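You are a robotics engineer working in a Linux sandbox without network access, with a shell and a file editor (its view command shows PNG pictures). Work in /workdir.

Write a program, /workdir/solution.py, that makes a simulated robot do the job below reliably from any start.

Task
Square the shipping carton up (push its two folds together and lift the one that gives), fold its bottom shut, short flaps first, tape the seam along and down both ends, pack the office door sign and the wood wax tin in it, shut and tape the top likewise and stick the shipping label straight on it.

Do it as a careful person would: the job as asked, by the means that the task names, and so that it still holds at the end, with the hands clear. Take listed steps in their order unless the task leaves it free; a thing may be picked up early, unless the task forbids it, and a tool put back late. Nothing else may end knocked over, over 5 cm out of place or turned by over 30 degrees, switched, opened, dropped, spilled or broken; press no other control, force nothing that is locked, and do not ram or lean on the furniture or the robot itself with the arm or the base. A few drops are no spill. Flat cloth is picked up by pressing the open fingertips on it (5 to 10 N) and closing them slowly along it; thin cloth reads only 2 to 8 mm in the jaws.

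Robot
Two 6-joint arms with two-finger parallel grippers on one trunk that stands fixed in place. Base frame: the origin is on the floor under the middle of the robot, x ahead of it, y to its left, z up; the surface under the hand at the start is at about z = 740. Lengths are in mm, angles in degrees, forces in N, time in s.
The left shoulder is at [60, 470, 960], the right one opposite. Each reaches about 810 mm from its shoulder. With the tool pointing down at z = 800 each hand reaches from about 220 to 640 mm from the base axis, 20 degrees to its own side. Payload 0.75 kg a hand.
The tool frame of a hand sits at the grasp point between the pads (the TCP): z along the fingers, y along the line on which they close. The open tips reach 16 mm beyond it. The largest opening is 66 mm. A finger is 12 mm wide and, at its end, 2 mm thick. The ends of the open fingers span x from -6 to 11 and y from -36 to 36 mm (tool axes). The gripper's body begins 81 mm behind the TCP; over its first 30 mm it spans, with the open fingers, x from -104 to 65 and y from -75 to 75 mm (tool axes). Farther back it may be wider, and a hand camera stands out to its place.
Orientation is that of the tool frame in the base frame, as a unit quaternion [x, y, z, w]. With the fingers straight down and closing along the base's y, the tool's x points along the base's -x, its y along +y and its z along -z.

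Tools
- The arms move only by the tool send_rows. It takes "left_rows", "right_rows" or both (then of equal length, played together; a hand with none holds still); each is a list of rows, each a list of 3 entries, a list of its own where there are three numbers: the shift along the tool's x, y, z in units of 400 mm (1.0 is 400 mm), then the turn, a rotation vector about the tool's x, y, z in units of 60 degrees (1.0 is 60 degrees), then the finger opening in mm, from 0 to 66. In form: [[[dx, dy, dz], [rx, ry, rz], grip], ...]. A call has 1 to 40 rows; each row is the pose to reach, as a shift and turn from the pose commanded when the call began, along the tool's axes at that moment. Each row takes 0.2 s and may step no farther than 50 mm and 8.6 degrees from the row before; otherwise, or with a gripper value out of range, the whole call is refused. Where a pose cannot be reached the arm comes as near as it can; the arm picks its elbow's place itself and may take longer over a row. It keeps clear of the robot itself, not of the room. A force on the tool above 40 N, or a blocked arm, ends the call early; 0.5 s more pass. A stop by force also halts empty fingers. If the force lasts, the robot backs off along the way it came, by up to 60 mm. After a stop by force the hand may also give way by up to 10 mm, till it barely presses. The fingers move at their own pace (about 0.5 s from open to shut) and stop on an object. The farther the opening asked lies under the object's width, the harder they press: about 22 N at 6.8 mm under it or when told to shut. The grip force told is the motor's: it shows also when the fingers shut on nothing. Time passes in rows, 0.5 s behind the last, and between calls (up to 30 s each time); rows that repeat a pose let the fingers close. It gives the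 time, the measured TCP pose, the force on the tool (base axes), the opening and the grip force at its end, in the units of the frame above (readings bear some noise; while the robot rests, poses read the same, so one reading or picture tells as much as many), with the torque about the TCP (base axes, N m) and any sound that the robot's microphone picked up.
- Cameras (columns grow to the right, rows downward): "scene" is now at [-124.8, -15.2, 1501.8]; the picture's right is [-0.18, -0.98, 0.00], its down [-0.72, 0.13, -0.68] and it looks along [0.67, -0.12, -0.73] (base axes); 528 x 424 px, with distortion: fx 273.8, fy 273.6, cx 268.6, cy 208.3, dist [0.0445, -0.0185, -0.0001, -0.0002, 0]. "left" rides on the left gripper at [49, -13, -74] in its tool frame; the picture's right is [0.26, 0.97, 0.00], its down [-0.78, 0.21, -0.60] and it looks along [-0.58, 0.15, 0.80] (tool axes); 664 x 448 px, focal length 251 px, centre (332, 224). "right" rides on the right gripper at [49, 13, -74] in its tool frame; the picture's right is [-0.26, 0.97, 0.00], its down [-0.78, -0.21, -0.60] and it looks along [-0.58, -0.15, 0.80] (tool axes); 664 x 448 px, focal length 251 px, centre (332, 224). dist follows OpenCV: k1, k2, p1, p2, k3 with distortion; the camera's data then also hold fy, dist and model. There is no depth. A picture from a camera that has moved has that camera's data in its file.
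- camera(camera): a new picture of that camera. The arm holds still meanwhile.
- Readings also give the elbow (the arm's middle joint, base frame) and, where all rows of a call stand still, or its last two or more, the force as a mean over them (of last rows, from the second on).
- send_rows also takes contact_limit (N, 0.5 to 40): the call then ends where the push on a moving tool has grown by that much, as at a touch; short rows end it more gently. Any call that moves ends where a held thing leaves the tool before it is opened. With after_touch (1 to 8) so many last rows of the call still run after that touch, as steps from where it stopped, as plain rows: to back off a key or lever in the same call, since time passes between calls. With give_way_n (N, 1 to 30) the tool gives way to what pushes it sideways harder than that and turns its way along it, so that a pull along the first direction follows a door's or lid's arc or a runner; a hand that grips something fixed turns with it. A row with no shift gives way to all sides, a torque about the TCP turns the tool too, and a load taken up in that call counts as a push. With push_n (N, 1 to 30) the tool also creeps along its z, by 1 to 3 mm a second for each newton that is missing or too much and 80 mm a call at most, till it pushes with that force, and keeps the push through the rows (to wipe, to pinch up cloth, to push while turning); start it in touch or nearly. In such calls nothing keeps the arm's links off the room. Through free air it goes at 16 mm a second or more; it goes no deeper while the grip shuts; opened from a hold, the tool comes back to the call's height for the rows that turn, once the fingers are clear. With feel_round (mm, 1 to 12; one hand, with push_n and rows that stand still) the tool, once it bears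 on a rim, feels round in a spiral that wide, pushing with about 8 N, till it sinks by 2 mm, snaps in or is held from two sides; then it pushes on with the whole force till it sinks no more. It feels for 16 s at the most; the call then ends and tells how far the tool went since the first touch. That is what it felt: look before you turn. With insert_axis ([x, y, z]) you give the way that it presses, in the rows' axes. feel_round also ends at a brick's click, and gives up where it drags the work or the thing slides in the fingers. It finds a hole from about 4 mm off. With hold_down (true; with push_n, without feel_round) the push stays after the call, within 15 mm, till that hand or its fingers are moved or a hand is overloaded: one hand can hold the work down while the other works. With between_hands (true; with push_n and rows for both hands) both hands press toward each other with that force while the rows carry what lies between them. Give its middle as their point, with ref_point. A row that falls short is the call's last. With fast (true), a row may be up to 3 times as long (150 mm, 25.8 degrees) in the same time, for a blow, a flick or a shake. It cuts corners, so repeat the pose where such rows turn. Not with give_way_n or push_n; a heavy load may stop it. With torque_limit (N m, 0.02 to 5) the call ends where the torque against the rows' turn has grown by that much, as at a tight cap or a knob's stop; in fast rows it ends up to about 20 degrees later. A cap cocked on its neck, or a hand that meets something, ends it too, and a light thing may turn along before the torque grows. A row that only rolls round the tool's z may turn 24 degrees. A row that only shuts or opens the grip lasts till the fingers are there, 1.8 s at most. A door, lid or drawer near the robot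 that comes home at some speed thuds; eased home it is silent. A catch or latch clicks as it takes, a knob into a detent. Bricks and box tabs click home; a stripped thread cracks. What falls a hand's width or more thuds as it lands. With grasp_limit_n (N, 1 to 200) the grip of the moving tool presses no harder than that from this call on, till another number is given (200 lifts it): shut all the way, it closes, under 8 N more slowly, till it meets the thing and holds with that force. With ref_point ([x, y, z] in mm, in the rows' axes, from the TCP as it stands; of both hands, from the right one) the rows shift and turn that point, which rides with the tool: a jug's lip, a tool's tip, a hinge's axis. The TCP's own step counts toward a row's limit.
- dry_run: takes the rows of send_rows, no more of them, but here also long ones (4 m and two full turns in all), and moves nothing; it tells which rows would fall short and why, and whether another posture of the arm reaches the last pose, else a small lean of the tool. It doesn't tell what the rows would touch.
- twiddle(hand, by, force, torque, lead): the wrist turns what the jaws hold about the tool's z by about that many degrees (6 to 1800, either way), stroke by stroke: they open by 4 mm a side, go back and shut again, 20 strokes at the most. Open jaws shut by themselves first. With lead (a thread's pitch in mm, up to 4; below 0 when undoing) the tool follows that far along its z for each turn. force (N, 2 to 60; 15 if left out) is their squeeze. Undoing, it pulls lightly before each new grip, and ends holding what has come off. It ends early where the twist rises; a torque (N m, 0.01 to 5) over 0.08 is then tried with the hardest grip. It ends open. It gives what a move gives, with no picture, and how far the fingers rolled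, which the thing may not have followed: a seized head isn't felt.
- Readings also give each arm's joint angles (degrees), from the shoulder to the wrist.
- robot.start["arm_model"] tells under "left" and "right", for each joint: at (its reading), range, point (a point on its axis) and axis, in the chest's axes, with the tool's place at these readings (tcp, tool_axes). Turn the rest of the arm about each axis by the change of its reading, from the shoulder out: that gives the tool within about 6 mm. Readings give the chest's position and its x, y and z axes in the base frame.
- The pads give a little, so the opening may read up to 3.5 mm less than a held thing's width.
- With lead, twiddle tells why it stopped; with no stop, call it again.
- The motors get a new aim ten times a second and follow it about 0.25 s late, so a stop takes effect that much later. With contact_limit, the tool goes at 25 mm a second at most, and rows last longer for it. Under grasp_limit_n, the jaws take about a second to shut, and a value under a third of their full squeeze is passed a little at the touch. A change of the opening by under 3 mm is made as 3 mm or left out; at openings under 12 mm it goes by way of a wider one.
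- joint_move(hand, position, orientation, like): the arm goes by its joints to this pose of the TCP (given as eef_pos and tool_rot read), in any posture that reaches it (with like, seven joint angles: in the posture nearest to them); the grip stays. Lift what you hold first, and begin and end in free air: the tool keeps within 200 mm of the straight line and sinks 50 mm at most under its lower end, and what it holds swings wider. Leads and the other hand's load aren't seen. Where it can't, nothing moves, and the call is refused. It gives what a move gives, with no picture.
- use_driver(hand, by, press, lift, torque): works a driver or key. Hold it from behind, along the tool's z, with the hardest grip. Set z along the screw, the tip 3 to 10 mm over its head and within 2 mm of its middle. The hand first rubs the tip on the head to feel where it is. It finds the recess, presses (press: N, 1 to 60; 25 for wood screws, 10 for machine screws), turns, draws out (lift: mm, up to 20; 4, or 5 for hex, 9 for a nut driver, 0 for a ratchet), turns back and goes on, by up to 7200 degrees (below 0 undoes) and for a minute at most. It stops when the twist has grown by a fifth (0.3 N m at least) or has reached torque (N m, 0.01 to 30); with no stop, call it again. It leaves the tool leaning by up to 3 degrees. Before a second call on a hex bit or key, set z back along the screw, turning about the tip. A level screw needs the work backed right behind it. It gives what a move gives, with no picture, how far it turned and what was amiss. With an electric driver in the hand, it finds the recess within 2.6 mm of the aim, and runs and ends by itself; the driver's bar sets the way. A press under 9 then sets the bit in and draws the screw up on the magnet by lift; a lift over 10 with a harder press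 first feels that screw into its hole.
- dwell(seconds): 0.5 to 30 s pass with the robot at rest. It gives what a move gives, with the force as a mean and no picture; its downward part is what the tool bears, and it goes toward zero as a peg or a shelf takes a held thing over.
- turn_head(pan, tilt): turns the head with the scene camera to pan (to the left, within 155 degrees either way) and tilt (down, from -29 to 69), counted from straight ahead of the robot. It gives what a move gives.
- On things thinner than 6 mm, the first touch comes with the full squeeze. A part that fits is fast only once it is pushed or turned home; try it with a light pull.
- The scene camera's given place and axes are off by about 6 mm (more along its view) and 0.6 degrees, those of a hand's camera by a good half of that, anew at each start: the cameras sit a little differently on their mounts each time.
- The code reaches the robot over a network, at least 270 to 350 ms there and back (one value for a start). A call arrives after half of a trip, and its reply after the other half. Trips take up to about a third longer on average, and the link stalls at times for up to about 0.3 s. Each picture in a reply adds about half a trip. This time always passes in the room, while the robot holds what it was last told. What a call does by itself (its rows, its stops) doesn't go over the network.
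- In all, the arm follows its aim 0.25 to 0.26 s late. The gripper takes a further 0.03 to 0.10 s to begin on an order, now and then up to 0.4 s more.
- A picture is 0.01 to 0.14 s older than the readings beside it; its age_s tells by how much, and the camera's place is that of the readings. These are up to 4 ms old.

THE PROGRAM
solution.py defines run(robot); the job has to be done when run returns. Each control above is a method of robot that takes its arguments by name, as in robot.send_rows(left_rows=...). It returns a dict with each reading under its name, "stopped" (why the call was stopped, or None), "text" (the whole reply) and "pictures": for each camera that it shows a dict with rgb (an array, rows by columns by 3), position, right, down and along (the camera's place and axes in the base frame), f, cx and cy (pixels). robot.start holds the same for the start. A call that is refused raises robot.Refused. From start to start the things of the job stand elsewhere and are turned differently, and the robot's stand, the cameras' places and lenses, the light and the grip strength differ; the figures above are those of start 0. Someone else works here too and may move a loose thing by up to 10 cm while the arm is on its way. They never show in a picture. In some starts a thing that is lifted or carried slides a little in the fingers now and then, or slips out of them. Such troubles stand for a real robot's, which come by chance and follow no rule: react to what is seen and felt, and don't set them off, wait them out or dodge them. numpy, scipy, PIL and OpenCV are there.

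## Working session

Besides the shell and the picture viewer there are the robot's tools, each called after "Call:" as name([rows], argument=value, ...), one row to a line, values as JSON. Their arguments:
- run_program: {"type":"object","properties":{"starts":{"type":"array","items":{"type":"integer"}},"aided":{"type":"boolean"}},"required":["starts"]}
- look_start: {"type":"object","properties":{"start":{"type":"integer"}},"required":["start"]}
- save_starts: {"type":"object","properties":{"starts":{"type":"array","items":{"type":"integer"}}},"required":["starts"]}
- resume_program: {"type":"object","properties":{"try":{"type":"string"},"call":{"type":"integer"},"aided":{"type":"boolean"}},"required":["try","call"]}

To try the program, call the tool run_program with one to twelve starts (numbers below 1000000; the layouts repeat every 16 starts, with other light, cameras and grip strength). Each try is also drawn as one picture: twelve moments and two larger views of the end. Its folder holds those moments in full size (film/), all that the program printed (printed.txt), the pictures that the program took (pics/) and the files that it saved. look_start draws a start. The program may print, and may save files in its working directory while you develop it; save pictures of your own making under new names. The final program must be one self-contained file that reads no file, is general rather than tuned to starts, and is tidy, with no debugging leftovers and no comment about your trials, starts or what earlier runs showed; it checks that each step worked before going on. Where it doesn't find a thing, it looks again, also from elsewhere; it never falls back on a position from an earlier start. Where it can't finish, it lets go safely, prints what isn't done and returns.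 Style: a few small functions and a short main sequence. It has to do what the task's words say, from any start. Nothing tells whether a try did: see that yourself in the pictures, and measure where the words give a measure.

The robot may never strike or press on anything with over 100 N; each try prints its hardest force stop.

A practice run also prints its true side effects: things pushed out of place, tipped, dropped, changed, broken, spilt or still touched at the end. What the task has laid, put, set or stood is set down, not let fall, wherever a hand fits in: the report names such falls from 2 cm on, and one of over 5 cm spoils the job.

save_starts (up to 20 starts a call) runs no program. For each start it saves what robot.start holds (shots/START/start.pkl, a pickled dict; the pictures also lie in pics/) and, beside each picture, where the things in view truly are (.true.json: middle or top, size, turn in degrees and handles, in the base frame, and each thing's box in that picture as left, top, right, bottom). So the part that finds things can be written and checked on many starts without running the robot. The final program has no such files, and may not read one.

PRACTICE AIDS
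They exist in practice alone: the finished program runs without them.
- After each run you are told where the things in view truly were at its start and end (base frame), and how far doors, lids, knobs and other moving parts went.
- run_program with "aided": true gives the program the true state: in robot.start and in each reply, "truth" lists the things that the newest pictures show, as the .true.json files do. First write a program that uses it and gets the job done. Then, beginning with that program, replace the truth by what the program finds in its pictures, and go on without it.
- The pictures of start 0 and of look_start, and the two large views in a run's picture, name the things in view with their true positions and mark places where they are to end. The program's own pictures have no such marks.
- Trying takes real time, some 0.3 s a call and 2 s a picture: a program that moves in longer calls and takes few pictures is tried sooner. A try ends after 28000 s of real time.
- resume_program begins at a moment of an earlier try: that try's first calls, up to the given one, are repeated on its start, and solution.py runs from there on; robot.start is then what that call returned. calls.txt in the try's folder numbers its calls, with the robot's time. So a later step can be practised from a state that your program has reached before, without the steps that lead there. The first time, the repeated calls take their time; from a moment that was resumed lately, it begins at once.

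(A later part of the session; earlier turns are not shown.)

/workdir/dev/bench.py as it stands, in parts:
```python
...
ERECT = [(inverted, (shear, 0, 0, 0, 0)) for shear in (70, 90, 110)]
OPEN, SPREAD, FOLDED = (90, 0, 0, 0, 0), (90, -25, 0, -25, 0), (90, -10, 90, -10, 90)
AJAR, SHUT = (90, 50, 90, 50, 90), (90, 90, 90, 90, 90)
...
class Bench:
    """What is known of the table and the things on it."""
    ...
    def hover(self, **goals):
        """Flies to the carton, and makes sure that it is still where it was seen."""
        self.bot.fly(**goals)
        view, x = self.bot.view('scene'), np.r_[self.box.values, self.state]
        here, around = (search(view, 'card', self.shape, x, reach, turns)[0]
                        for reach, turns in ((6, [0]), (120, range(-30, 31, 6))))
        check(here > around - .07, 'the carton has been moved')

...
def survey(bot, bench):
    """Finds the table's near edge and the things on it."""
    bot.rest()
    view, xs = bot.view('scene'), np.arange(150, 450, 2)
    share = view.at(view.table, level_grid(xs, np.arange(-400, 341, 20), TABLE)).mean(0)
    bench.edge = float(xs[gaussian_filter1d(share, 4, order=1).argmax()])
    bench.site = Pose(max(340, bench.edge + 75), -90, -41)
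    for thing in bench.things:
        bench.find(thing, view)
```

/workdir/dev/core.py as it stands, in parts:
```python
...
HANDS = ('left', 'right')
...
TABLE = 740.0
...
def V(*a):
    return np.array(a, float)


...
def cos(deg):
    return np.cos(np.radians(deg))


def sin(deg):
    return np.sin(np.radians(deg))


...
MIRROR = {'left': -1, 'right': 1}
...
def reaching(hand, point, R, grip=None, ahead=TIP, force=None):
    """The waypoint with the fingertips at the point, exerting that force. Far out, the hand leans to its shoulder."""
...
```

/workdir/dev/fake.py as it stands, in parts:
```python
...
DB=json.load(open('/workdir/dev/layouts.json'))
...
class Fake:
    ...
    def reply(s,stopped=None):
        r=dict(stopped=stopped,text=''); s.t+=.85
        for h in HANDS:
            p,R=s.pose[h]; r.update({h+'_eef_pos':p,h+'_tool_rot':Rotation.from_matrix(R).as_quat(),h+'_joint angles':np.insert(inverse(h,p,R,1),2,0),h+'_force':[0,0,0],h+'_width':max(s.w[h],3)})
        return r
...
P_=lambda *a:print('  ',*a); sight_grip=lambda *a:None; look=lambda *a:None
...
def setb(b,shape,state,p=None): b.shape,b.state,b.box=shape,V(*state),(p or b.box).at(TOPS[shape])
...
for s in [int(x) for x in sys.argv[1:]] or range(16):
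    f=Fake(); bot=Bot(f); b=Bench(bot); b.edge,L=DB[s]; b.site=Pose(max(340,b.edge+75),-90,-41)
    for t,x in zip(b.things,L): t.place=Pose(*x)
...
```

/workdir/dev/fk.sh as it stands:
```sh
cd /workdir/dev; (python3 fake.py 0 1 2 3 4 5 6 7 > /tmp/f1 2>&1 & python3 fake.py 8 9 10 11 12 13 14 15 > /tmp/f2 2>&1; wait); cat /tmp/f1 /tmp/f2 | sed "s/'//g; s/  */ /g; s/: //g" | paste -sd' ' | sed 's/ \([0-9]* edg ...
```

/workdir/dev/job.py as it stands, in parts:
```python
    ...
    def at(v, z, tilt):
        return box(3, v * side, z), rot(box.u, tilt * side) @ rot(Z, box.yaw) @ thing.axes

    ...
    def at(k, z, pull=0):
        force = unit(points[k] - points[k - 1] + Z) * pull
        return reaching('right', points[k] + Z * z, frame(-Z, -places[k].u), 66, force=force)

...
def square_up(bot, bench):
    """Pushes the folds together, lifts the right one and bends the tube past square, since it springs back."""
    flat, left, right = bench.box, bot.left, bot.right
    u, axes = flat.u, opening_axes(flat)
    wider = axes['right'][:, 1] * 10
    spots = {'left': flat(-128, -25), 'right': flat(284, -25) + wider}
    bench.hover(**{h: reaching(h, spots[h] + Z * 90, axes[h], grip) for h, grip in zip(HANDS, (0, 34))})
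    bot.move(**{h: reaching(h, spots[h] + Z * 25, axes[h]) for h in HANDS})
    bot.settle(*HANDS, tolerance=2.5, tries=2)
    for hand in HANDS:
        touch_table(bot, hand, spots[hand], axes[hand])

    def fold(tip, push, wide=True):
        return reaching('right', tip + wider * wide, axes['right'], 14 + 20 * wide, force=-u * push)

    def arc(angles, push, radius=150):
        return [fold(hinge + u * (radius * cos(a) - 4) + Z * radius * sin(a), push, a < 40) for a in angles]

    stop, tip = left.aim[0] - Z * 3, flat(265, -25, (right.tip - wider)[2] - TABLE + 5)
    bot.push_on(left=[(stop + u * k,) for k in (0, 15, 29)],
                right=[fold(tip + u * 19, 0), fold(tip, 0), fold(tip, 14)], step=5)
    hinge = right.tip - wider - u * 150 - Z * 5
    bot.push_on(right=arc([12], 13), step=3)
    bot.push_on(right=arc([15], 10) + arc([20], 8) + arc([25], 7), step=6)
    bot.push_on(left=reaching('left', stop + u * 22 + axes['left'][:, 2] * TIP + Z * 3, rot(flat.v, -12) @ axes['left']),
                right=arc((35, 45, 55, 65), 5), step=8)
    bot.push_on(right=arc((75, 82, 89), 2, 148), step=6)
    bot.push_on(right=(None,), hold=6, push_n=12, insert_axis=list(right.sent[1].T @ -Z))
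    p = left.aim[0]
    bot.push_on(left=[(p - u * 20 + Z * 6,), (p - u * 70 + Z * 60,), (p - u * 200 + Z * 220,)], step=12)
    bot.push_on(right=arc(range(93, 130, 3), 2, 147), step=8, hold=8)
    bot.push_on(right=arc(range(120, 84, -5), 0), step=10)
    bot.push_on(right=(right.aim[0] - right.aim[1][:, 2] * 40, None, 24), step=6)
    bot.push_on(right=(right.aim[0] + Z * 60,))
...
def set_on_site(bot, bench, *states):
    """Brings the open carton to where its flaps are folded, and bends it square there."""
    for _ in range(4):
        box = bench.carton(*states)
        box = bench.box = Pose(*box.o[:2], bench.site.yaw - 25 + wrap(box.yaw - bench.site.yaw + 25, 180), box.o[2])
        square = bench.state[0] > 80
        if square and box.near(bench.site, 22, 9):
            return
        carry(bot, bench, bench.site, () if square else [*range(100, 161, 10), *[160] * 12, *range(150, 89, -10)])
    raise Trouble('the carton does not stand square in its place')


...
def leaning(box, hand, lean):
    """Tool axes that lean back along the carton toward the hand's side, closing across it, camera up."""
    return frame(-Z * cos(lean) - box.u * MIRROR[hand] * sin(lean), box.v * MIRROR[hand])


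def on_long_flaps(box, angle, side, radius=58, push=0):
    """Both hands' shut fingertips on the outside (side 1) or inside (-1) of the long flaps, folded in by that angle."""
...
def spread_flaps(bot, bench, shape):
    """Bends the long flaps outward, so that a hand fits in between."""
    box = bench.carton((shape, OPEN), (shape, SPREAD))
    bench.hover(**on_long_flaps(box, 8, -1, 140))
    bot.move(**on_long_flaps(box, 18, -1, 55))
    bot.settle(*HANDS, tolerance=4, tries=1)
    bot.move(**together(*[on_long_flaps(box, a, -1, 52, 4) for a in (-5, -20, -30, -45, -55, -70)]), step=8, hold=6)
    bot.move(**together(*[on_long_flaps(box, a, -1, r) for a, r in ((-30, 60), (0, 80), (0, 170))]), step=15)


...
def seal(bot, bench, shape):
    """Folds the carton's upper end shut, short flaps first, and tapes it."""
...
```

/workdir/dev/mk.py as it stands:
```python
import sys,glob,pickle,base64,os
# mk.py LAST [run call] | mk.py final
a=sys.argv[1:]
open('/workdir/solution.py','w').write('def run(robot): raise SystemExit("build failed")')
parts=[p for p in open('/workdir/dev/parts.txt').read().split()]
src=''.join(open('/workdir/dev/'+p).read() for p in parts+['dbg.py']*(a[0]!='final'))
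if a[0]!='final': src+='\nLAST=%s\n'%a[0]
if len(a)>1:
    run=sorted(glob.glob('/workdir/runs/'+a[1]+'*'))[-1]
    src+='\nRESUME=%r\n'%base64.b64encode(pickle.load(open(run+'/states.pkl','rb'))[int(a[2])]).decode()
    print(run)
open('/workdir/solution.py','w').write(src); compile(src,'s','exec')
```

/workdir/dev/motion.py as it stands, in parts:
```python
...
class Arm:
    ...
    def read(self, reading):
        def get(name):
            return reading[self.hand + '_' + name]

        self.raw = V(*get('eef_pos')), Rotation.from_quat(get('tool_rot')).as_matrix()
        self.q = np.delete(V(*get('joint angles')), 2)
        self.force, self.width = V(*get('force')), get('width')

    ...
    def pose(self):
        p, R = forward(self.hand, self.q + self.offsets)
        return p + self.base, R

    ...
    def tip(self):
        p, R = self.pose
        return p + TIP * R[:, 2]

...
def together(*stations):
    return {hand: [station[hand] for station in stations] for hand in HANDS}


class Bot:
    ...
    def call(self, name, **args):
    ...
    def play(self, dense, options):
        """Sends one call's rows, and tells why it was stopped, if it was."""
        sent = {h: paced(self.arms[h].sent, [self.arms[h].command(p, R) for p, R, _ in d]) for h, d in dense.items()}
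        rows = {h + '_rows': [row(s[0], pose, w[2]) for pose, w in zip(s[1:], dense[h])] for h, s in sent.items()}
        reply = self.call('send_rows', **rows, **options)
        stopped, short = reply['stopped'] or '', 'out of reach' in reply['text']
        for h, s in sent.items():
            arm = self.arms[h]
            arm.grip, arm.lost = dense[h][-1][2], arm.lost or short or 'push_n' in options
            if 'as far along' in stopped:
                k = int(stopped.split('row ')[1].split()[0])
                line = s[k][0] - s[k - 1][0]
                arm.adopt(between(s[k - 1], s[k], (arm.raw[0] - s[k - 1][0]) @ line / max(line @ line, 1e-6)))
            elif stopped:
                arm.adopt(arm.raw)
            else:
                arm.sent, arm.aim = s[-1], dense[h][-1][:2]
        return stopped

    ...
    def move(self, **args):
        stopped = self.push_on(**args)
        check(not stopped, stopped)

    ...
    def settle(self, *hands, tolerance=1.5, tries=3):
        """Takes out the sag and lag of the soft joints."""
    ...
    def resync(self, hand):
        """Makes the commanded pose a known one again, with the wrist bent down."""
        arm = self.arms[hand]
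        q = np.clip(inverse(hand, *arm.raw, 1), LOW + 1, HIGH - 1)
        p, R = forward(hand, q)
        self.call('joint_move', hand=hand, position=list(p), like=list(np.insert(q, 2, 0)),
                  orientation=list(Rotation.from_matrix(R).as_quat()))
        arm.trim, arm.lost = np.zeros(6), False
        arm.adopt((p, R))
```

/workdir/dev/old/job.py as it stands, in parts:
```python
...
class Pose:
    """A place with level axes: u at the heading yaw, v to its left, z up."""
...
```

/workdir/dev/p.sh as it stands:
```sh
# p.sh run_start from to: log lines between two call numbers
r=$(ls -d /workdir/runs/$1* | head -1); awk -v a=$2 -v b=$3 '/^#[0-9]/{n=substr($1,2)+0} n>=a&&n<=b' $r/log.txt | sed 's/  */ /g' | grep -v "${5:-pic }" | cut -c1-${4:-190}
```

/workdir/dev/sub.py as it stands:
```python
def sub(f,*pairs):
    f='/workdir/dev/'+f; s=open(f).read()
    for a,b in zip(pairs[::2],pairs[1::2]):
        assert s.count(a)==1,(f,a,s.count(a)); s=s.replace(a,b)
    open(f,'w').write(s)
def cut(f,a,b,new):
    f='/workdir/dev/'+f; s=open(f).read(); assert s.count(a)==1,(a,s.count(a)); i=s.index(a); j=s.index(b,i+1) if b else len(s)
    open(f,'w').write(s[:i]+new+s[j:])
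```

```bash
cd /workdir/runs; grep -h "square_up.*STOP" 064_*/log.txt | sed 's/.*STOP//' | cut -c1-60 | sort | uniq -c; n=$(grep -n "touch_table R" 064_start3/log.txt | head -1 | cut -d: -f1); sed -n "$((n-1)),$((n+12))p" 064_start3/log.txt | cut -c1-180; ls ../dev/old; grep -n -A42 "^def square_up" 064_start3/solution.py 2>/dev/null | cut -c1-170
```

```text
      2  row 10 (right hand): the force on the tool passed its limit
      3  row 13 (left hand): the force on the tool passed its limit 
      4  row 13 (right hand): the force on the tool passed its limit
      1  row 4 (left hand): the force on the tool passed its limit a
      1  row 6 (right hand): the force on the tool passed its limit 
      2  row 9 (right hand): the force on the tool passed its limit 
#98 211s touch_table L[304 22 751] e[-3 0 5] F[1 0 -1] w0 STOP row 2 (left hand): the force on the tool changed by as much C[340 -116 742] y-87 t0 lw=2
#99 213s touch_table R[326 -406 759] e[-3 1 -1] F[0 0 4] w14 STOP row 2 (right hand): the force on the tool changed by as muc C[340 -116 742] y-87 t0 lw=2
#100 217s square_up L[312 9 751] e[3 -2 5] F[-2 5 8] w0 R[332 -384 760] e[1 0 0] F[0 -1 2] w13 STOP row 13 (left hand): the force on the tool passed its limit  C[344 -110 744] y-87
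#101 220s square_up R[331 -385 784] e[0 -1 -3] F[2 0 -3] w14  C[339 -111 749] y-86 t4 lw=3
#102 223s square_up R[334 -369 816] e[4 -15 -4] F[2 -10 -1] w13  C[342 -107 742] y-85 t0 lw=24
#103 227s square_up L[324 11 750] e[16 8 5] F[-2 11 5] w0 R[332 -292 894] e[5 -9 1] F[0 -8 12] w14  C[349 -111 743] y-86 t0 lw=69
#104 230s square_up R[326 -232 905] e[2 -3 0] F[-2 -3 6] w15  C[349 -112 744] y-86 t1 lw=93
#105 232s square_up R[327 -227 904] e[3 2 -1] F[-2 -3 13] w15  C[349 -113 743] y-86 t1 lw=95
#106 239s square_up L[299 199 966] e[1 -3 2] F[1 -2 -1] w0  C[348 -113 742] y-86 t0 lw=95
#107 244s square_up R[320 -135 864] e[1 -1 -7] F[0 0 4] w15  C[346 -114 743] y-85 t1 ftf=1 lw=134
#108 252s square_up R[324 -314 967] e[-4 3 -16] F[0 1 -2] w14  C[325 -178 742] y-73 t0 ftf=1 lw=71
#111 257s carton L[239 431 1062] e[-1 1 -8] F[0 2 -2] w0 R[228 -489 1065] e[-2 1 -5] F[-1 0 -1] w14  C[325 -178 742] y-73 t0
#112 pic scene
   CARTON lying 0.86 [327 -176 -72 71] [77 77 77 86 82 72 76 72] err [2 2 1] C[325 -178 742] y-73 t0
core.py
dbg.py
job.py
motion.py
vision.py
971:def square_up(bot, bench):
972-    """Pushes the folds together, lifts the right one and bends the tube past square, since it springs back."""
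973-    flat, left, right = bench.box, bot.left, bot.right
974-    u, axes, spots = flat.u, opening_axes(flat), {'left': flat(-128, -25), 'right': flat(284, -25)}
975-    bench.hover(**{h: reaching(h, spots[h] + Z * 90, axes[h], grip) for h, grip in zip(HANDS, (0, 14))})
976-    bot.move(**{h: reaching(h, spots[h] + Z * 25, axes[h]) for h in HANDS})
977-    bot.settle(*HANDS, tolerance=4, tries=1)
978-    for hand in HANDS:
979-        touch_table(bot, hand, spots[hand], axes[hand])
980-    pl, pr = left.aim[0] - Z * 3, right.aim[0] - Z
981-    bot.push_on(left=[(pl + u * 15,), (pl + u * 32,)], right=[(pr - u * 20,), (pr - u * 58,)], step=5)
982-    hinge = right.pose[0] - u * 150 - Z * 3
983-
984-    def arc(angles, lead, radius=150):
985-        return [(hinge + u * (radius * cos(a) - lead) + Z * radius * sin(a),) for a in angles]
986-
987-    bot.push_on(right=(right.aim[0] + Z * 28,), step=3)
988-    bot.push_on(right=arc([15], 25) + arc([20], 20) + arc([25], 16), step=6)
989-    bot.push_on(left=reaching('left', pl + u * 22 + axes['left'][:, 2] * TIP + Z * 3, rot(flat.v, -12) @ axes['left']),
990-                right=arc((35, 45, 55, 65), 14), step=8)
991-    bot.push_on(right=arc((75, 82, 89), 8, 148), step=6)
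992-    bot.push_on(right=(None,), hold=6, push_n=12, insert_axis=list(right.sent[1].T @ -Z))
993-    p = left.aim[0]
994-    bot.push_on(left=[(p - u * 20 + Z * 6,), (p - u * 70 + Z * 60,), (p - u * 200 + Z * 220,)], step=12)
995-    bot.push_on(right=arc(range(93, 130, 3), 8, 147), step=8, hold=8)
996-    bot.push_on(right=arc(range(120, 69, -5), 4, 149) + arc([68], 0, 165) + arc([70], 0, 240), step=10)
997-
998-
999-def stand_up(bot, bench):
1000-    """Pinches the upper long flap at the near end and lets the carton hang from it, that end up."""
1001-    shift, rise = 75 * cos(bench.state[0]), 75 * sin(bench.state[0])
1002-    tube, goal = Pose(*bench.box(shift)[:2], bench.box.yaw), bench.site
1003-
1004-    def path(flip, spin):
1005-        def at(t, up=0, back=0, grip=0):
1006-            axes = rot(Z, tube.yaw + spin * t) @ rot(X, -90 * min(1, t / .65))
1007-            centre = tube.toward(goal, t)(0, 0, np.interp(t, (0, .2, .55, .8, 1), (rise + 2, 150, 172, 150, 140)))
1008-            p = centre + axes @ (V(shift, -50, rise) + rot(X, -np.interp(t, (0, .1), (8, 15))) @ V(0, -66, 0))
1009-            z = axes @ rot(X, -np.interp(t, (0, .2), (25, 15))) @ Y
1010-            return p + Z * up - z * back, frame(z, np.cross(axes[:, 0], z) * flip), grip
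1011-
1012-        return [at(0, 70, 70, 60), at(0, -4, 50, 60), at(0, -4, 0, 60), at(0, 4)] + [at(t / 15) for t in range(1, 16)]
1013-
```

```bash
cd /workdir/dev; sh p.sh 067_start13 179 187 220 xxx; sh p.sh 067_start13 209 214 220 xxx
```

```text
#179 pic scene
 CARTON inverted 0.85 [411 -79 -53 94 -34 -1 -10 1] err [2 -1 0] Bbf=-34 C[467 -27 866] y127 t90 rbf=1
#180 417s fold_short_flaps L[273 268 1058] e[-2 3 -8] F[-2 1 -2] w0 R[465 -240 1050] e[-1 -4 -10] F[-4 -3 -2] w0 Bbf=-34 C[467 -27 866] y127 t90 fbf=-9 ftf=2 lw=95 rbf=1
#181 424s fold_short_flaps L[311 103 1050] e[1 4 -10] F[-2 4 -1] w0 R[500 -202 1049] e[0 -3 -10] F[-4 -3 -2] w0 Bbf=-34 C[467 -27 866] y127 t90 fbf=-9 ftf=2 lw=95 rbf=1
#182 427s fold_short_flaps L[323 42 1048] e[1 2 -10] F[-2 4 -2] w0 R[500 -202 1049] e[0 -3 -10] F[-4 -2 -2] w0 Bbf=-34 C[467 -27 866] y127 t90 fbf=-9 ftf=2 lw=95 rbf=1
#183 pic scene
#184 429s fold_short_flaps L[323 42 979] e[0 1 -5] F[1 0 1] w0 R[501 -200 979] e[1 -1 -5] F[0 1 1] w0 Bbf=-34 C[467 -27 866] y127 t90 fbf=-9 ftf=2 lw=95 rbf=1
#185 430s fold_short_flaps L[323 41 977] e[0 0 -6] F[1 -2 2] w0 R[501 -200 977] e[0 -1 -6] F[0 0 0] w0 Bbf=-34 C[467 -27 866] y127 t90 fbf=-9 ftf=2 lw=95 rbf=1
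#186 435s fold_short_flaps L[364 -27 964] e[0 -1 4] F[-1 -1 4] w0 R[481 -165 931] e[-1 2 4] F[0 -3 0] w0 STOP row 22 (left hand): the force on the tool passed its limit Bbf=-34 C[453 -33 866] y109 t90 fbf=-26 ftf=1 lbf=2
*** TROUBLE stopped in row 22 (left hand): the force on the tool passed its limit at 44 N (the readings are from after the stop); the commanded pose is now the measured one
#187 438s back_off L[360 -27 967] e[-4 -2 7] F[2 -4 4] w30 Bbf=-33 C[463 -35 866] y104 t90 fbf=-23 ftf=2 lbf=22 lw=119 rbf=42
#209 497s fold_short_flaps L[366 108 1049] e[0 4 -9] F[-3 3 -1] w0 R[449 -186 1049] e[-1 -3 -10] F[-4 -2 -2] w0 Bbf=-38 C[479 -18 866] y108 t90 fbf=-13 ftf=2 lbf=10 lw=89 rbf=22
#210 pic scene
#211 499s fold_short_flaps L[368 106 982] e[2 2 -2] F[0 0 2] w0 R[451 -184 978] e[1 -1 -5] F[1 1 1] w0 Bbf=-38 C[479 -18 866] y108 t90 fbf=-13 ftf=2 lbf=10 lw=89 rbf=22
#212 500s fold_short_flaps R[450 -184 977] e[0 -1 -6] F[1 0 1] w0 Bbf=-38 C[479 -18 866] y108 t90 fbf=-13 ftf=2 lbf=10 lw=89 rbf=22
#213 505s fold_short_flaps L[407 40 948] e[0 -1 0] F[-1 1 1] w0 R[456 -135 930] e[0 1 5] F[-2 -3 4] w0 STOP row 22 (left hand): the force on the tool passed its limit Bbf=-42 Btf=-3 C[500 -2 865] y115 t89 fbf=-13 ftf=12 
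*** TROUBLE stopped in row 22 (left hand): the force on the tool passed its limit at 43 N (the readings are from after the stop); the commanded pose is now the measured one
#214 507s back_off L[412 43 950] e[5 2 2] F[4 -2 5] w30 Bbf=-38 C[493 0 866] y118 t90 fbf=-13 ftf=5 lbf=18 lw=77 rbf=71
```

```bash
cd /workdir/dev; grep -n "^def " old/job.py | tr '\n' ' '; awk '/^def (spread|fold_short|short)/{p=1} /^def (shut_long|long_)/{p=0} p' old/job.py | cut -c1-200 | head -70
```

```text
40:def opening_tools(flat): 44:def opening_room(flat, things, edge): 54:def opening_place(flat, things, edge): 60:def drag(bot, flat, goal): 76:def square_up(bot, flat): 109:def clamp(place, roll, lean, gap, squeeze=0): 119:def together(*stations): 123:def swivel(bot, box, yaw): 133:def turn_over(bot, box, goal): 153:def stand_up(bot, tube, shift, goal): 191:def true_up(bot, box, angle, goal, over): 220:def leaning(box, hand, lean): 225:def on_long_flaps(box, angle, side, radius=58, push=0): 234:def spread_flaps(bot, box): 245:def pack(bot, box, thing, side, width): 269:def carry(bot, box, goal): 284:def fold_short_flaps(bot, box): 299:def shut_long_flaps(bot, box): 349:def gun_grasp(gun): 353:def take_gun(bot, gun): 363:def return_gun(bot, gun): 372:def hold_aside(bot, box): 383:def lay_tape(bot, box, push=7): def spread_flaps(bot, box):
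    """Bends the long flaps outward, so that a hand fits in between."""
    bot.fly(**on_long_flaps(box, 8, -1, 140))
    bot.move(**on_long_flaps(box, 18, -1, 55))
    bot.settle(*HANDS, tolerance=4, tries=1)
    for a in (-20, -45, -70):
        bot.move(**together(*[on_long_flaps(box, k, -1, 52, 4) for k in (a + 15, a)]), step=8)
    bot.picture('scene')
    bot.move(**together(on_long_flaps(box, -30, -1, 60), on_long_flaps(box, 0, -1, 80), on_long_flaps(box, 0, -1, 170)), step=15)


def pack(bot, box, thing, side, width):
    """Sets a thing down in the carton, beside its middle line."""
    R = frame(-Z * cos(14) + thing.u * sin(14), thing.v)
    bot.fly(left=(thing(0, 0, 120), R, 66))
    bot.move(left=(thing(0, 0, 55),))
    bot.settle('left')
    bot.move(left=(thing(0, 0, 23),), step=10)
    bot.move(left=(None, None, 0), hold=3)
    bot.move(left=(thing(0, 0, 250),))
    level = frame(-Z * cos(14) + box.u * sin(14), box.v)
    tilted = rot(box.u, 16 * side) @ level
    bot.move(left=(box(3, 0, 125), level))
    bot.move(left=(box(3, 0, 20), level))
    bot.settle('left', tolerance=3, tries=1)
    bot.picture('scene'); bot.picture('left')
    bot.move(left=[(box(3, 14 * side, -15), rot(box.u, 8 * side) @ level), (box(3, 31 * side, -45), tilted)], step=8, turn=3)
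    bot.picture('left')
    bot.touch('left', (box(3, 31 * side, -82), tilted), 6)
    bot.picture('scene'); bot.picture('left'); P_(T('office door sign'), T('wood wax tin'))
    bot.move(left=(None, None, width + 9), hold=2)
    bot.move(left=[(box(3, 24 * side, -35), tilted), (box(3, 0, 20), level), (box(3, 0, 130), level)], step=12, turn=4)
    bot.picture('left'); P_(T('office door sign'), T('wood wax tin'))


def carry(bot, box, goal):
    """Moves the open carton by its short flaps."""
    def at(place, z, grip):
        return {h: (place(109 * MIRROR[h], 0, z), frame(-Z, -place.u * MIRROR[h]), grip) for h in HANDS}

    bot.fly(**at(box, 120, 56))
    bot.move(**at(box, 46, 56))
    bot.settle(*HANDS, tolerance=4, tries=1)
    bot.move(**at(box, 46, 0), hold=3)
    bot.move(**together(*[at(box.toward(goal, t), 62, 0) for t in (0, .33, .67, 1)]), step=12, turn=4)
    bot.move(**at(goal, 43, 0), step=5)
    bot.move(**at(goal, 43, 40), hold=2)
    bot.move(**at(goal, 120, 40))


def fold_short_flaps(bot, box):
    """Holds both short flaps far past level for a while, so that they spring back no higher than level."""
    def at(u, z, lean=0, push=0):
        tips = {h: box(u * MIRROR[h], 0, z - 8) for h in HANDS}
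        return {h: pushing(h, tips[h], leaning(box, h, lean), box.u * MIRROR[h] * push, 0) for h in HANDS}

    arc = [(112 - 53 * sin(a) + 7 * cos(a), 53 * cos(a) + 4 * sin(a), 12 - a / 6) for a in (0, 30, 45, 60, 75)]
    bot.fly(**at(146, 130, 12))
    bot.move(**at(146, 55, 12))
    bot.settle(*HANDS, tolerance=4, tries=1)
    bot.move(**together(*[at(*p) for p in arc + [(74, -10), (76, -30), (83, -43, -3, 4)]]), step=8)
    bot.call('dwell', seconds=9)
    bot.move(**together(at(78, -30), at(80, 60), at(100, 140, 12)), step=20)
```

```bash
cd /workdir/dev; cat > e.py <<'E'
from sub import sub,cut
sub('motion.py',
"""        stopped, short = reply['stopped'] or '', 'out of reach' in reply['text']
""","""        stopped = reply['stopped'] or 'a pose is out of reach' * ('out of reach' in reply['text'])
""",
"arm.lost or short or 'push_n' in options","arm.lost or bool(stopped) or 'push_n' in options",
"""        self.call('joint_move', hand=hand, position=list(p), like=list(np.insert(q, 2, 0)),
                  orientation=list(Rotation.from_matrix(R).as_quat()))
""","""        try:
            self.call('joint_move', hand=hand, position=list(p), like=list(np.insert(q, 2, 0)),
                      orientation=list(Rotation.from_matrix(R).as_quat()))
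        except Trouble:
            return
""")
sub('job.py',
"""    wider = axes['right'][:, 1] * 10
    spots = {'left': flat(-128, -25), 'right': flat(284, -25) + wider}
""","""    spots = {'left': flat(-128, -25), 'right': flat(284, -25)}
""","zip(HANDS, (0, 34))","zip(HANDS, (0, 14))",
"""    def fold(tip, push, wide=True):
        return reaching('right', tip + wider * wide, axes['right'], 14 + 20 * wide, force=-u * push)
""","""    def fold(tip, push):
        return reaching('right', tip, axes['right'], force=-u * push)
""",", push, a < 40) for",", push) for",
"""    stop, tip = left.aim[0] - Z * 3, flat(265, -25, (right.tip - wider)[2] - TABLE + 5)
""","""    stop, tip = V(*left.aim[0][:2], left.pose[0][2] - 3), flat(267, -25, right.tip[2] - TABLE)
""","fold(tip + u * 19, 0)","fold(tip + u * 17, 0)",
"hinge = right.tip - wider - u * 150 - Z * 5","hinge = right.tip - u * 150 - Z * 3",
"arc([15], 10) + arc([20], 8) + arc([25], 7)","arc([15], 12) + arc([20], 11) + arc([25], 9)",
"right=arc((35, 45, 55, 65), 5)","right=arc((35, 45, 55, 65), 6)",
"on_long_flaps(box, a, -1, 52, 4) for a in (-5, -20, -30, -45, -55, -70)]), step=8, hold=6)",
"on_long_flaps(box, a, -1, 55, 3) for a in (-5, -20, -32)]), step=8, hold=8)",
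"((-30, 60), (0, 80), (0, 170))","((-10, 58), (5, 80), (0, 170))",
"> -12:\n            spread","> -5:\n            spread")
cut('job.py',"    def at(u, z, lean=0, push=0):\n        return {h: reaching(h, box(u * MIRROR[h], 0, z - 8)","    bot.call('dwell', seconds=9)",
'''    def at(u, z, lean=0, push=0):
        return {h: reaching(h, box(u * MIRROR[h], 0, z - 8), leaning(box, h, lean), 0, force=-box.u * MIRROR[h] * push)
                for h in HANDS}

    arc = [(112 - 56 * sin(a) + 7 * cos(a), 56 * cos(a) + 4 * sin(a), 12 - a / 7, push)
           for a, push in ((0, 2), (30, 5), (45, 4), (60, 2))]
    bench.hover(**at(146, 130, 12))
    bot.move(**at(146, 58, 12))
    bot.settle(*HANDS, tolerance=4, tries=1)
    bot.move(**together(*[at(*p) for p in arc + [(65, 17, 1, 1), (72, -10), (76, -30), (83, -43, -3, -4)]]), step=8)
''')
sub('bench.py',"(90, -25, 0, -25, 0)","(90, -12, 0, -12, 0)")
E
python3 e.py; cat > t2.py <<'E'
import sys; sys.argv=['x','99']
src=open('fake.py').read().split('tot=collections')[0]; exec(src); P_=lambda *a:None
for shape in (inverted,upright):
  for x,y in ((340,-90),(403,-90),(425,-110),(320,-70)):
    o=[]
    for yaw in (-58,-52,-46,-41,-35,-29,-23):
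        f=Fake(); bot=Bot(f); b=Bench(bot); b.edge,L=DB[0]
        for t,p in zip(b.things,L): t.place=Pose(*p)
        setb(b,shape,OPEN,Pose(x,y,yaw)); seal(bot,b,shape)
        w=min((v[0],k,v[1]) for k,v in f.worst.items() if 'gun' not in k and k!='seal:r'); o.append('%d:%d %s %s'%(yaw,w[0],w[1][:5]+w[1][-2:],w[2].split('@')[0]))
    print(shape.__name__[:3],x,y,' | '.join(o))
E
python3 t2.py
```

```text
inv 340 -90 -58:-49 hold_:l flip | -52:-49 shut_:l flip | -46:-1 shut_:l q5- | -41:6 shut_:l q5- | -35:8 fold_:l reach | -29:6 shut_:r q4+ | -23:0 lay_t:r reach
inv 403 -90 -58:-49 hold_:l flip | -52:-49 hold_:l flip | -46:-7 shut_:l q5- | -41:0 shut_:l q5- | -35:2 lay_t:r reach | -29:0 lay_t:r reach | -23:-3 sprea:r q4+
inv 425 -110 -58:-7 fold_:l q5+ | -52:-49 hold_:l flip | -46:-7 shut_:l q5- | -41:-1 shut_:l q5- | -35:0 lay_t:r reach | -29:-1 sprea:r q4+ | -23:-3 sprea:r q4+
inv 320 -70 -58:-49 hold_:l flip | -52:-7 shut_:l q5- | -46:0 shut_:l q5- | -41:7 shut_:l q5- | -35:7 fold_:r reach | -29:7 fold_:r reach | -23:5 lay_t:r reach
upr 340 -90 -58:-49 hold_:l flip | -52:-49 shut_:l flip | -46:0 shut_:l q5- | -41:7 shut_:l q5- | -35:11 fold_:l reach | -29:9 fold_:l reach | -23:2 lay_t:r reach
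upr 403 -90 -58:-49 hold_:l flip | -52:-49 hold_:l flip | -46:-7 shut_:l q5- | -41:0 shut_:l q5- | -35:7 fold_:l reach | -29:0 lay_t:r reach | -23:0 lay_t:r reach
upr 425 -110 -58:-7 fold_:l q5+ | -52:-49 hold_:l flip | -46:-7 shut_:l q5- | -41:0 shut_:l q5- | -35:0 lay_t:r reach | -29:0 lay_t:r reach | -23:0 lay_t:r reach
upr 320 -70 -58:-49 hold_:l flip | -52:-7 shut_:l q5- | -46:0 lay_t:r q1+ | -41:9 shut_:l q5- | -35:12 lay_t:r straight | -29:12 lay_t:r straight | -23:7 fold_:r reach
```

```bash
cd /workdir/dev; sed -i 's/-90, -41)/-90, -35)/' bench.py; sed -i 's/-90,-41)/-90,-35)/; s/^P_=lambda \*a:print(.  .,\*a)/P_=lambda *a:None/; s/^after(.drag.,lambda b,g:(print.*/after("drag",lambda b,g:setb(b,lying,[2],g))/' fake.py; sed -i 's/box.near(bench.site, 22, 9)/box.near(bench.site, 22, 7)/' job.py; sh fk.sh
```

```text
0 edge 236.0  959s set_down:l=3(straight@757)
1 edge 244.0  955s set_down:l=3(straight@757)
2 edge 226.0  969s set_down:l=3(straight@757)
3 edge 274.0  968s pick_up:l=4(q1+@761) set_down:l=3(straight@758)
4 edge 236.0  959s set_down:l=3(straight@757)
5 edge 272.0  969s set_down:l=3(straight@757)
6 edge 320.0  967s pick_up:l=4(q1+@760) set_down:l=3(straight@757) swivel:r=0(reach@894)
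7 edge 234.0  958s set_down:l=3(straight@757)
8 edge 288.0  955s set_down:l=3(straight@757) seal:r=1(straight@897) take_gun:r=-5(straight@808) lay_tape:r=3(q5-@1044) return_gun:r=-4(straight@867)
9 edge 226.0  955s set_down:l=3(straight@757) take_gun:r=2(straight@822)
10 edge 298.0  968s set_down:l=3(straight@758) swivel:r=1(reach@996)
11 edge 230.0  932s 
12 edge 232.0  952s set_down:l=3(straight@758)
13 edge 328.0  976s set_down:l=3(straight@757) take_gun:r=3(straight@763) lay_tape:r=2(reach@1002) swivel:r=0(reach@987)
14 edge 222.0  958s set_down:l=3(straight@758)
15 edge 224.0  954s set_down:l=3(straight@757)
```

```bash
cd /workdir/dev; python3 mk.py 13
```

```text
(no output)
```

Call:
run_program(starts=[0,8,13,15], aided=true)

```text
start 0: the program ran to its end; ended at 904 s after 365 calls; force stops 2, the hardest at 42 N; side effects: none; picture: runs/068_start0/film.png
truly, at the start (base frame, mm): office door sign middle [359.0, 60.0, 752.0], turned -93.0 degrees; shipping carton inside top [462.0, -139.0, 818.0], turned -120.0 degrees; wood wax tin middle [353.0, 209.0, 753.0], turned -148.0 degrees; shipping label middle [562.0, 62.0, 815.0], turned -76.0 degrees; shipping carton back bottom flap middle [349.0, -246.0, 751.0], turned to 0.0 degrees (shut 90.0, open 0.0); shipping carton back wall middle [425.0, -291.0, 751.0], turned to 178.0 degrees (shut 90.0, open 0.0); shipping carton front bottom flap middle [424.0, -117.0, 742.0], turned to 0.0 degrees (shut 90.0, open 0.0); shipping carton left bottom flap middle [445.0, -88.0, 748.0], turned to 0.0 degrees (shut 90.0, open 0.0); shipping carton back top flap middle [502.0, -336.0, 751.0], turned to 0.0 degrees (shut 90.0, open 0.0); shipping carton left wall middle [519.0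, -131.0, 748.0], turned to 2.0 degrees (shut 90.0, open 0.0); label feeder middle [587.0, 68.0, 777.0], turned -76.0 degrees; shipping carton front top flap middle [578.0, -206.0, 742.0], turned to 0.0 degrees (shut 90.0, open 0.0); shipping carton left top flap middle [592.0, -174.0, 748.0], turned to 0.0 degrees (shut 90.0, open 0.0); red tape gun middle [443.0, -514.0, 769.0], turned 5.0 degrees; leaflet middle [779.0, -286.0, 873.0], turned -99.0 degrees
truly, at the end (base frame, mm): office door sign middle [441.0, 336.0, 752.0], turned 1.0 degrees; shipping carton inside top [309.0, -18.0, 911.0], turned 156.0 degrees; wood wax tin middle [292.0, 336.0, 753.0], turned -101.0 degrees; shipping label middle [562.0, 62.0, 815.0], turned -76.0 degrees; red tape gun middle [449.0, -513.0, 769.0], turned 8.0 degrees; shipping carton back wall middle [281.0, -90.0, 866.0], turned to 88.5 degrees (shut 90.0, open 0.0); shipping carton right bottom flap middle [244.0, 12.0, 912.0], turned to 91.2 degrees (shut 90.0, open 0.0)
truly, parts that move: shipping carton back bottom flap turns from 90 (shut) to 0 (open) degrees: 0 at the start, -20.2 to 90.4 on the way, 90.3 at the end; shipping carton back wall turns from 90 (shut) to 0 (open) degrees: 178 at the start, 45 to 178 on the way, 88.5 at the end; shipping carton front bottom flap turns from 90 (shut) to 0 (open) degrees: 0 at the start, -21.9 to 90.4 on the way, 90.3 at the end; shipping carton left bottom flap turns from 90 (shut) to 0 (open) degrees: 0 at the start, -0.1 to 146.4 on the way, 90 at the end; shipping carton back top flap turns from 90 (shut) to 0 (open) degrees: 0 at the start, -6 to 3 on the way, 1.6 at the end; shipping carton left wall turns from 90 (shut) to 0 (open) degrees: 2 at the start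, 2 to 135 on the way, 91.5 at the end; shipping carton front top flap turns from 90 (shut) to 0 (open) degrees: 0 at the start, -1.2 to 7.5 on the way, 1.4 at the end; shipping carton left top flap turns from 90 (shut) to 0 (open) degrees: 0 at the start, -0.7 to 0 on the way, -0.5 at the end
Trouble: the carton does not stand up
Trouble: stopped in row 1 (right hand): the force on the tool passed its limit at 41 N (the readings are from after the stop); the commanded pose is now the measured one
Trouble: stopped in row 1 (right hand): the force on the tool passed its limit at 42 N (the readings are from after the stop); the commanded pose is now the measured one
FAILED at spread its top flaps
step 7 904s

start 8: the program ran to its end; ended at 985 s after 412 calls; force stops 7, the hardest at 50 N; side effects: none; picture: runs/068_start8/film.png
truly, at the start (base frame, mm): shipping carton middle [401.0, -87.0, 742.0], turned -72.0 degrees; office door sign middle [406.0, 142.0, 752.0], turned -7.0 degrees; shipping carton inside top [358.0, -101.0, 818.0], turned -72.0 degrees; wood wax tin middle [423.0, 258.0, 753.0], turned -49.0 degrees; shipping label middle [599.0, 179.0, 815.0], turned -117.0 degrees; shipping carton left bottom flap middle [309.0, -80.0, 748.0], turned to 0.0 degrees (shut 90.0, open 0.0); shipping carton front bottom flap middle [316.0, -115.0, 742.0], turned to 0.0 degrees (shut 90.0, open 0.0); shipping carton left wall middle [390.0, -54.0, 748.0], turned to 2.0 degrees (shut 90.0, open 0.0); shipping carton left top flap middle [470.0, -27.0, 748.0], turned to 0.0 degrees (shut 90.0, open 0.0); shipping carton back bottom flap middle [363.0, -257.0, 751.0], turned to 0.0 degrees (shut 90.0, open 0.0); shipping carton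 front top flap middle [485.0, -59.0, 742.0], turned to 0.0 degrees (shut 90.0, open 0.0); shipping carton back wall middle [448.0, -229.0, 751.0], turned to 178.0 degrees (shut 90.0, open 0.0); label feeder middle [622.0, 167.0, 777.0], turned -117.0 degrees; shipping carton back top flap middle [532.0, -202.0, 751.0], turned to 0.0 degrees (shut 90.0, open 0.0)
truly, at the end (base frame, mm): shipping carton middle [386.0, -46.0, 742.0], turned -103.0 degrees; office door sign middle [505.0, 332.0, 752.0], turned 0.0 degrees; shipping carton inside top [342.0, -37.0, 818.0], turned -103.0 degrees; wood wax tin middle [350.0, 331.0, 753.0], turned -19.0 degrees; shipping label middle [599.0, 179.0, 815.0], turned -117.0 degrees; shipping carton right wall middle [345.0, -227.0, 744.0], turned to 2.0 degrees (shut 90.0, open 0.0); red tape gun middle [507.0, -455.0, 769.0], turned -4.0 degrees; shipping carton back bottom flap middle [266.0, -173.0, 751.0], turned to 0.0 degrees (shut 90.0, open 0.0); shipping carton back wall middle [353.0, -193.0, 751.0], turned to 178.0 degrees (shut 90.0, open 0.0); shipping carton right top flap middle [428.0, -245.0, 744.0], turned to 0.0 degrees (shut 90.0, open 0.0)
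truly, parts that move: shipping carton left bottom flap turns from 90 (shut) to 0 (open) degrees: 0 at the start, 0 to 0.1 on the way, 0.1 at the end; shipping carton front bottom flap turns from 90 (shut) to 0 (open) degrees: 0 at the start, 0 to 0.2 on the way, 0.2 at the end; shipping carton left wall turns from 90 (shut) to 0 (open) degrees: 2 at the start, 2 to 2 on the way, 2 at the end; shipping carton left top flap turns from 90 (shut) to 0 (open) degrees: 0 at the start, 0 to 0 on the way, 0 at the end; shipping carton back bottom flap turns from 90 (shut) to 0 (open) degrees: 0 at the start, 0 to 0 on the way, 0 at the end; shipping carton front top flap turns from 90 (shut) to 0 (open) degrees: 0 at the start, 0 to 0.1 on the way, 0.1 at the end; shipping carton back wall turns from 90 (shut) to 0 (open) degrees: 178 at the start, 178 to 178 on the way, 178 at the end; shipping carton back top flap turns from 90 (shut) to 0 (open) degrees: 0 at the start, 0 to 0 on the way, 0 at the end
Trouble: the carton does not stand up
Trouble: the carton does not stand up
FAILED at open the carton
step 3 985s

start 13: the program ran to its end; ended at 892 s after 356 calls; force stops 0; side effects: none; picture: runs/068_start13/film.png
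truly, at the start (base frame, mm): shipping carton middle [469.0, -147.0, 742.0], turned -75.0 degrees; office door sign middle [474.0, 88.0, 752.0], turned 19.0 degrees; shipping carton inside top [426.0, -158.0, 818.0], turned -75.0 degrees; wood wax tin middle [444.0, 184.0, 753.0], turned 113.0 degrees; shipping label middle [640.0, 133.0, 815.0], turned -108.0 degrees; shipping carton left bottom flap middle [378.0, -135.0, 748.0], turned to 0.0 degrees (shut 90.0, open 0.0); shipping carton front bottom flap middle [383.0, -170.0, 742.0], turned to 0.0 degrees (shut 90.0, open 0.0); shipping carton left wall middle [460.0, -113.0, 748.0], turned to 2.0 degrees (shut 90.0, open 0.0); shipping carton back bottom flap middle [421.0, -315.0, 751.0], turned to 0.0 degrees (shut 90.0, open 0.0); shipping carton left top flap middle [542.0, -92.0, 748.0], turned to 0.0 degrees (shut 90.0, open 0.0); shipping carton front top flap middle [555.0, -125.0, 742.0], turned to 0.0 degrees (shut 90.0, open 0.0); shipping carton back wall middle [507.0, -292.0, 751.0], turned to 178.0 degrees (shut 90.0, open 0.0); shipping carton back top flap middle [593.0, -270.0, 751.0], turned to 0.0 degrees (shut 90.0, open 0.0)
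truly, at the end (base frame, mm): shipping carton middle [432.0, 1.0, 866.0], turned 120.0 degrees; office door sign middle [558.0, 330.0, 752.0], turned 0.0 degrees; shipping carton inside top [366.0, -37.0, 911.0], turned 120.0 degrees; wood wax tin middle [397.0, 328.0, 753.0], turned 166.0 degrees; shipping label middle [640.0, 133.0, 815.0], turned -108.0 degrees; shipping carton right bottom flap middle [324.0, 41.0, 948.0], turned to 21.2 degrees (shut 90.0, open 0.0); shipping carton left bottom flap middle [424.0, -139.0, 951.0], turned to 5.4 degrees (shut 90.0, open 0.0); shipping carton back bottom flap middle [305.0, -93.0, 955.0], turned to -7.5 degrees (shut 90.0, open 0.0); shipping carton right wall middle [315.0, 52.0, 866.0], turned to 97.0 degrees (shut 90.0, open 0.0); shipping carton left wall middle [426.0, -142.0, 866.0], turned to 97.0 degrees (shut 90.0, open 0.0)
truly, parts that move: shipping carton left bottom flap turns from 90 (shut) to 0 (open) degrees: 0 at the start, -2.6 to 5.7 on the way, 5.4 at the end; shipping carton front bottom flap turns from 90 (shut) to 0 (open) degrees: 0 at the start, -24.1 to 1.1 on the way, -7.6 at the end; shipping carton left wall turns from 90 (shut) to 0 (open) degrees: 2 at the start, 2 to 135 on the way, 97 at the end; shipping carton back bottom flap turns from 90 (shut) to 0 (open) degrees: 0 at the start, -19.9 to 0.9 on the way, -7.5 at the end; shipping carton left top flap turns from 90 (shut) to 0 (open) degrees: 0 at the start, 0 to 0.8 on the way, 0.8 at the end; shipping carton front top flap turns from 90 (shut) to 0 (open) degrees: 0 at the start, -25.4 to 1.7 on the way, -10.5 at the end; shipping carton back wall turns from 90 (shut) to 0 (open) degrees: 178 at the start, 45 to 178 on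 the way, 83 at the end; shipping carton back top flap turns from 90 (shut) to 0 (open) degrees: 0 at the start, -2.8 to 12.2 on the way, 1.2 at the end
Trouble: the wax tin was missed
Trouble: the carton does not stand up
Trouble: stopped in row 19 (left hand): the arm was blocked (hand on something outside); the commanded pose is now the measured one
Trouble: a pose is out of reach
FAILED at shut and tape the bottom
step 5 892s

start 15: the program ran to its end; ended at 861 s after 355 calls; force stops 2, the hardest at 44 N; side effects: none; picture: runs/068_start15/film.png
truly, at the start (base frame, mm): shipping carton middle [342.0, -142.0, 742.0], turned -80.0 degrees; office door sign middle [339.0, 63.0, 752.0], turned -7.0 degrees; shipping carton inside top [299.0, -150.0, 818.0], turned -80.0 degrees; wood wax tin middle [290.0, 171.0, 753.0], turned -168.0 degrees; shipping label middle [505.0, 130.0, 815.0], turned -102.0 degrees; shipping carton left wall middle [336.0, -108.0, 748.0], turned to 2.0 degrees (shut 90.0, open 0.0); shipping carton front top flap middle [430.0, -127.0, 742.0], turned to 0.0 degrees (shut 90.0, open 0.0); shipping carton left top flap middle [420.0, -93.0, 748.0], turned to 0.0 degrees (shut 90.0, open 0.0); shipping carton back wall middle [368.0, -290.0, 751.0], turned to 178.0 degrees (shut 90.0, open 0.0); shipping carton back top flap middle [456.0, -275.0, 751.0], turned to 0.0 degrees (shut 90.0, open 0.0); shipping carton front bottom flap middle [255.0, -158.0, 742.0], turned to 0.0 degrees (shut 90.0, open 0.0); shipping carton left bottom flap middle [253.0, -122.0, 748.0], turned to 0.0 degrees (shut 90.0, open 0.0); shipping carton back bottom flap middle [281.0, -305.0, 751.0], turned to 0.0 degrees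 (shut 90.0, open 0.0); label feeder middle [531.0, 125.0, 777.0], turned -102.0 degrees; leaflet middle [730.0, -264.0, 873.0], turned -83.0 degrees
truly, at the end (base frame, mm): shipping carton middle [336.0, 38.0, 866.0], turned 157.0 degrees; office door sign middle [453.0, 325.0, 752.0], turned 0.0 degrees; shipping carton inside top [306.0, -33.0, 911.0], turned 157.0 degrees; wood wax tin middle [291.0, 328.0, 753.0], turned -117.0 degrees; shipping label middle [505.0, 130.0, 815.0], turned -102.0 degrees; red tape gun middle [381.0, -591.0, 769.0], turned 20.0 degrees; shipping carton back wall middle [282.0, -106.0, 866.0], turned to 87.8 degrees (shut 90.0, open 0.0)
truly, parts that move: shipping carton left wall turns from 90 (shut) to 0 (open) degrees: 2 at the start, 2 to 135 on the way, 92.2 at the end; shipping carton front top flap turns from 90 (shut) to 0 (open) degrees: 0 at the start, -1 to 8.6 on the way, 1.5 at the end; shipping carton left top flap turns from 90 (shut) to 0 (open) degrees: 0 at the start, 0 to 1.8 on the way, 0.8 at the end; shipping carton back wall turns from 90 (shut) to 0 (open) degrees: 178 at the start, 45 to 178 on the way, 87.8 at the end; shipping carton back top flap turns from 90 (shut) to 0 (open) degrees: 0 at the start, -7.8 to 2.1 on the way, 1.1 at the end; shipping carton front bottom flap turns from 90 (shut) to 0 (open) degrees: 0 at the start, -21 to 90.4 on the way, 90.3 at the end; shipping carton left bottom flap turns from 90 (shut) to 0 (open) degrees: 0 at the start, -0.5 to 152.8 on the way, 91.6 at the end; shipping carton back bottom flap turns from 90 (shut) to 0 (open) degrees: 0 at the start, -19.6 to 90.4 on the way, 90.3 at the end
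Trouble: the wax tin was missed
Trouble: stopped in row 1 (right hand): the force on the tool passed its limit at 44 N (the readings are from after the stop); the commanded pose is now the measured one
Trouble: stopped in row 1 (right hand): the force on the tool passed its limit at 43 N (the readings are from after the stop); the commanded pose is now the measured one
FAILED at spread its top flaps
step 7 861s
```

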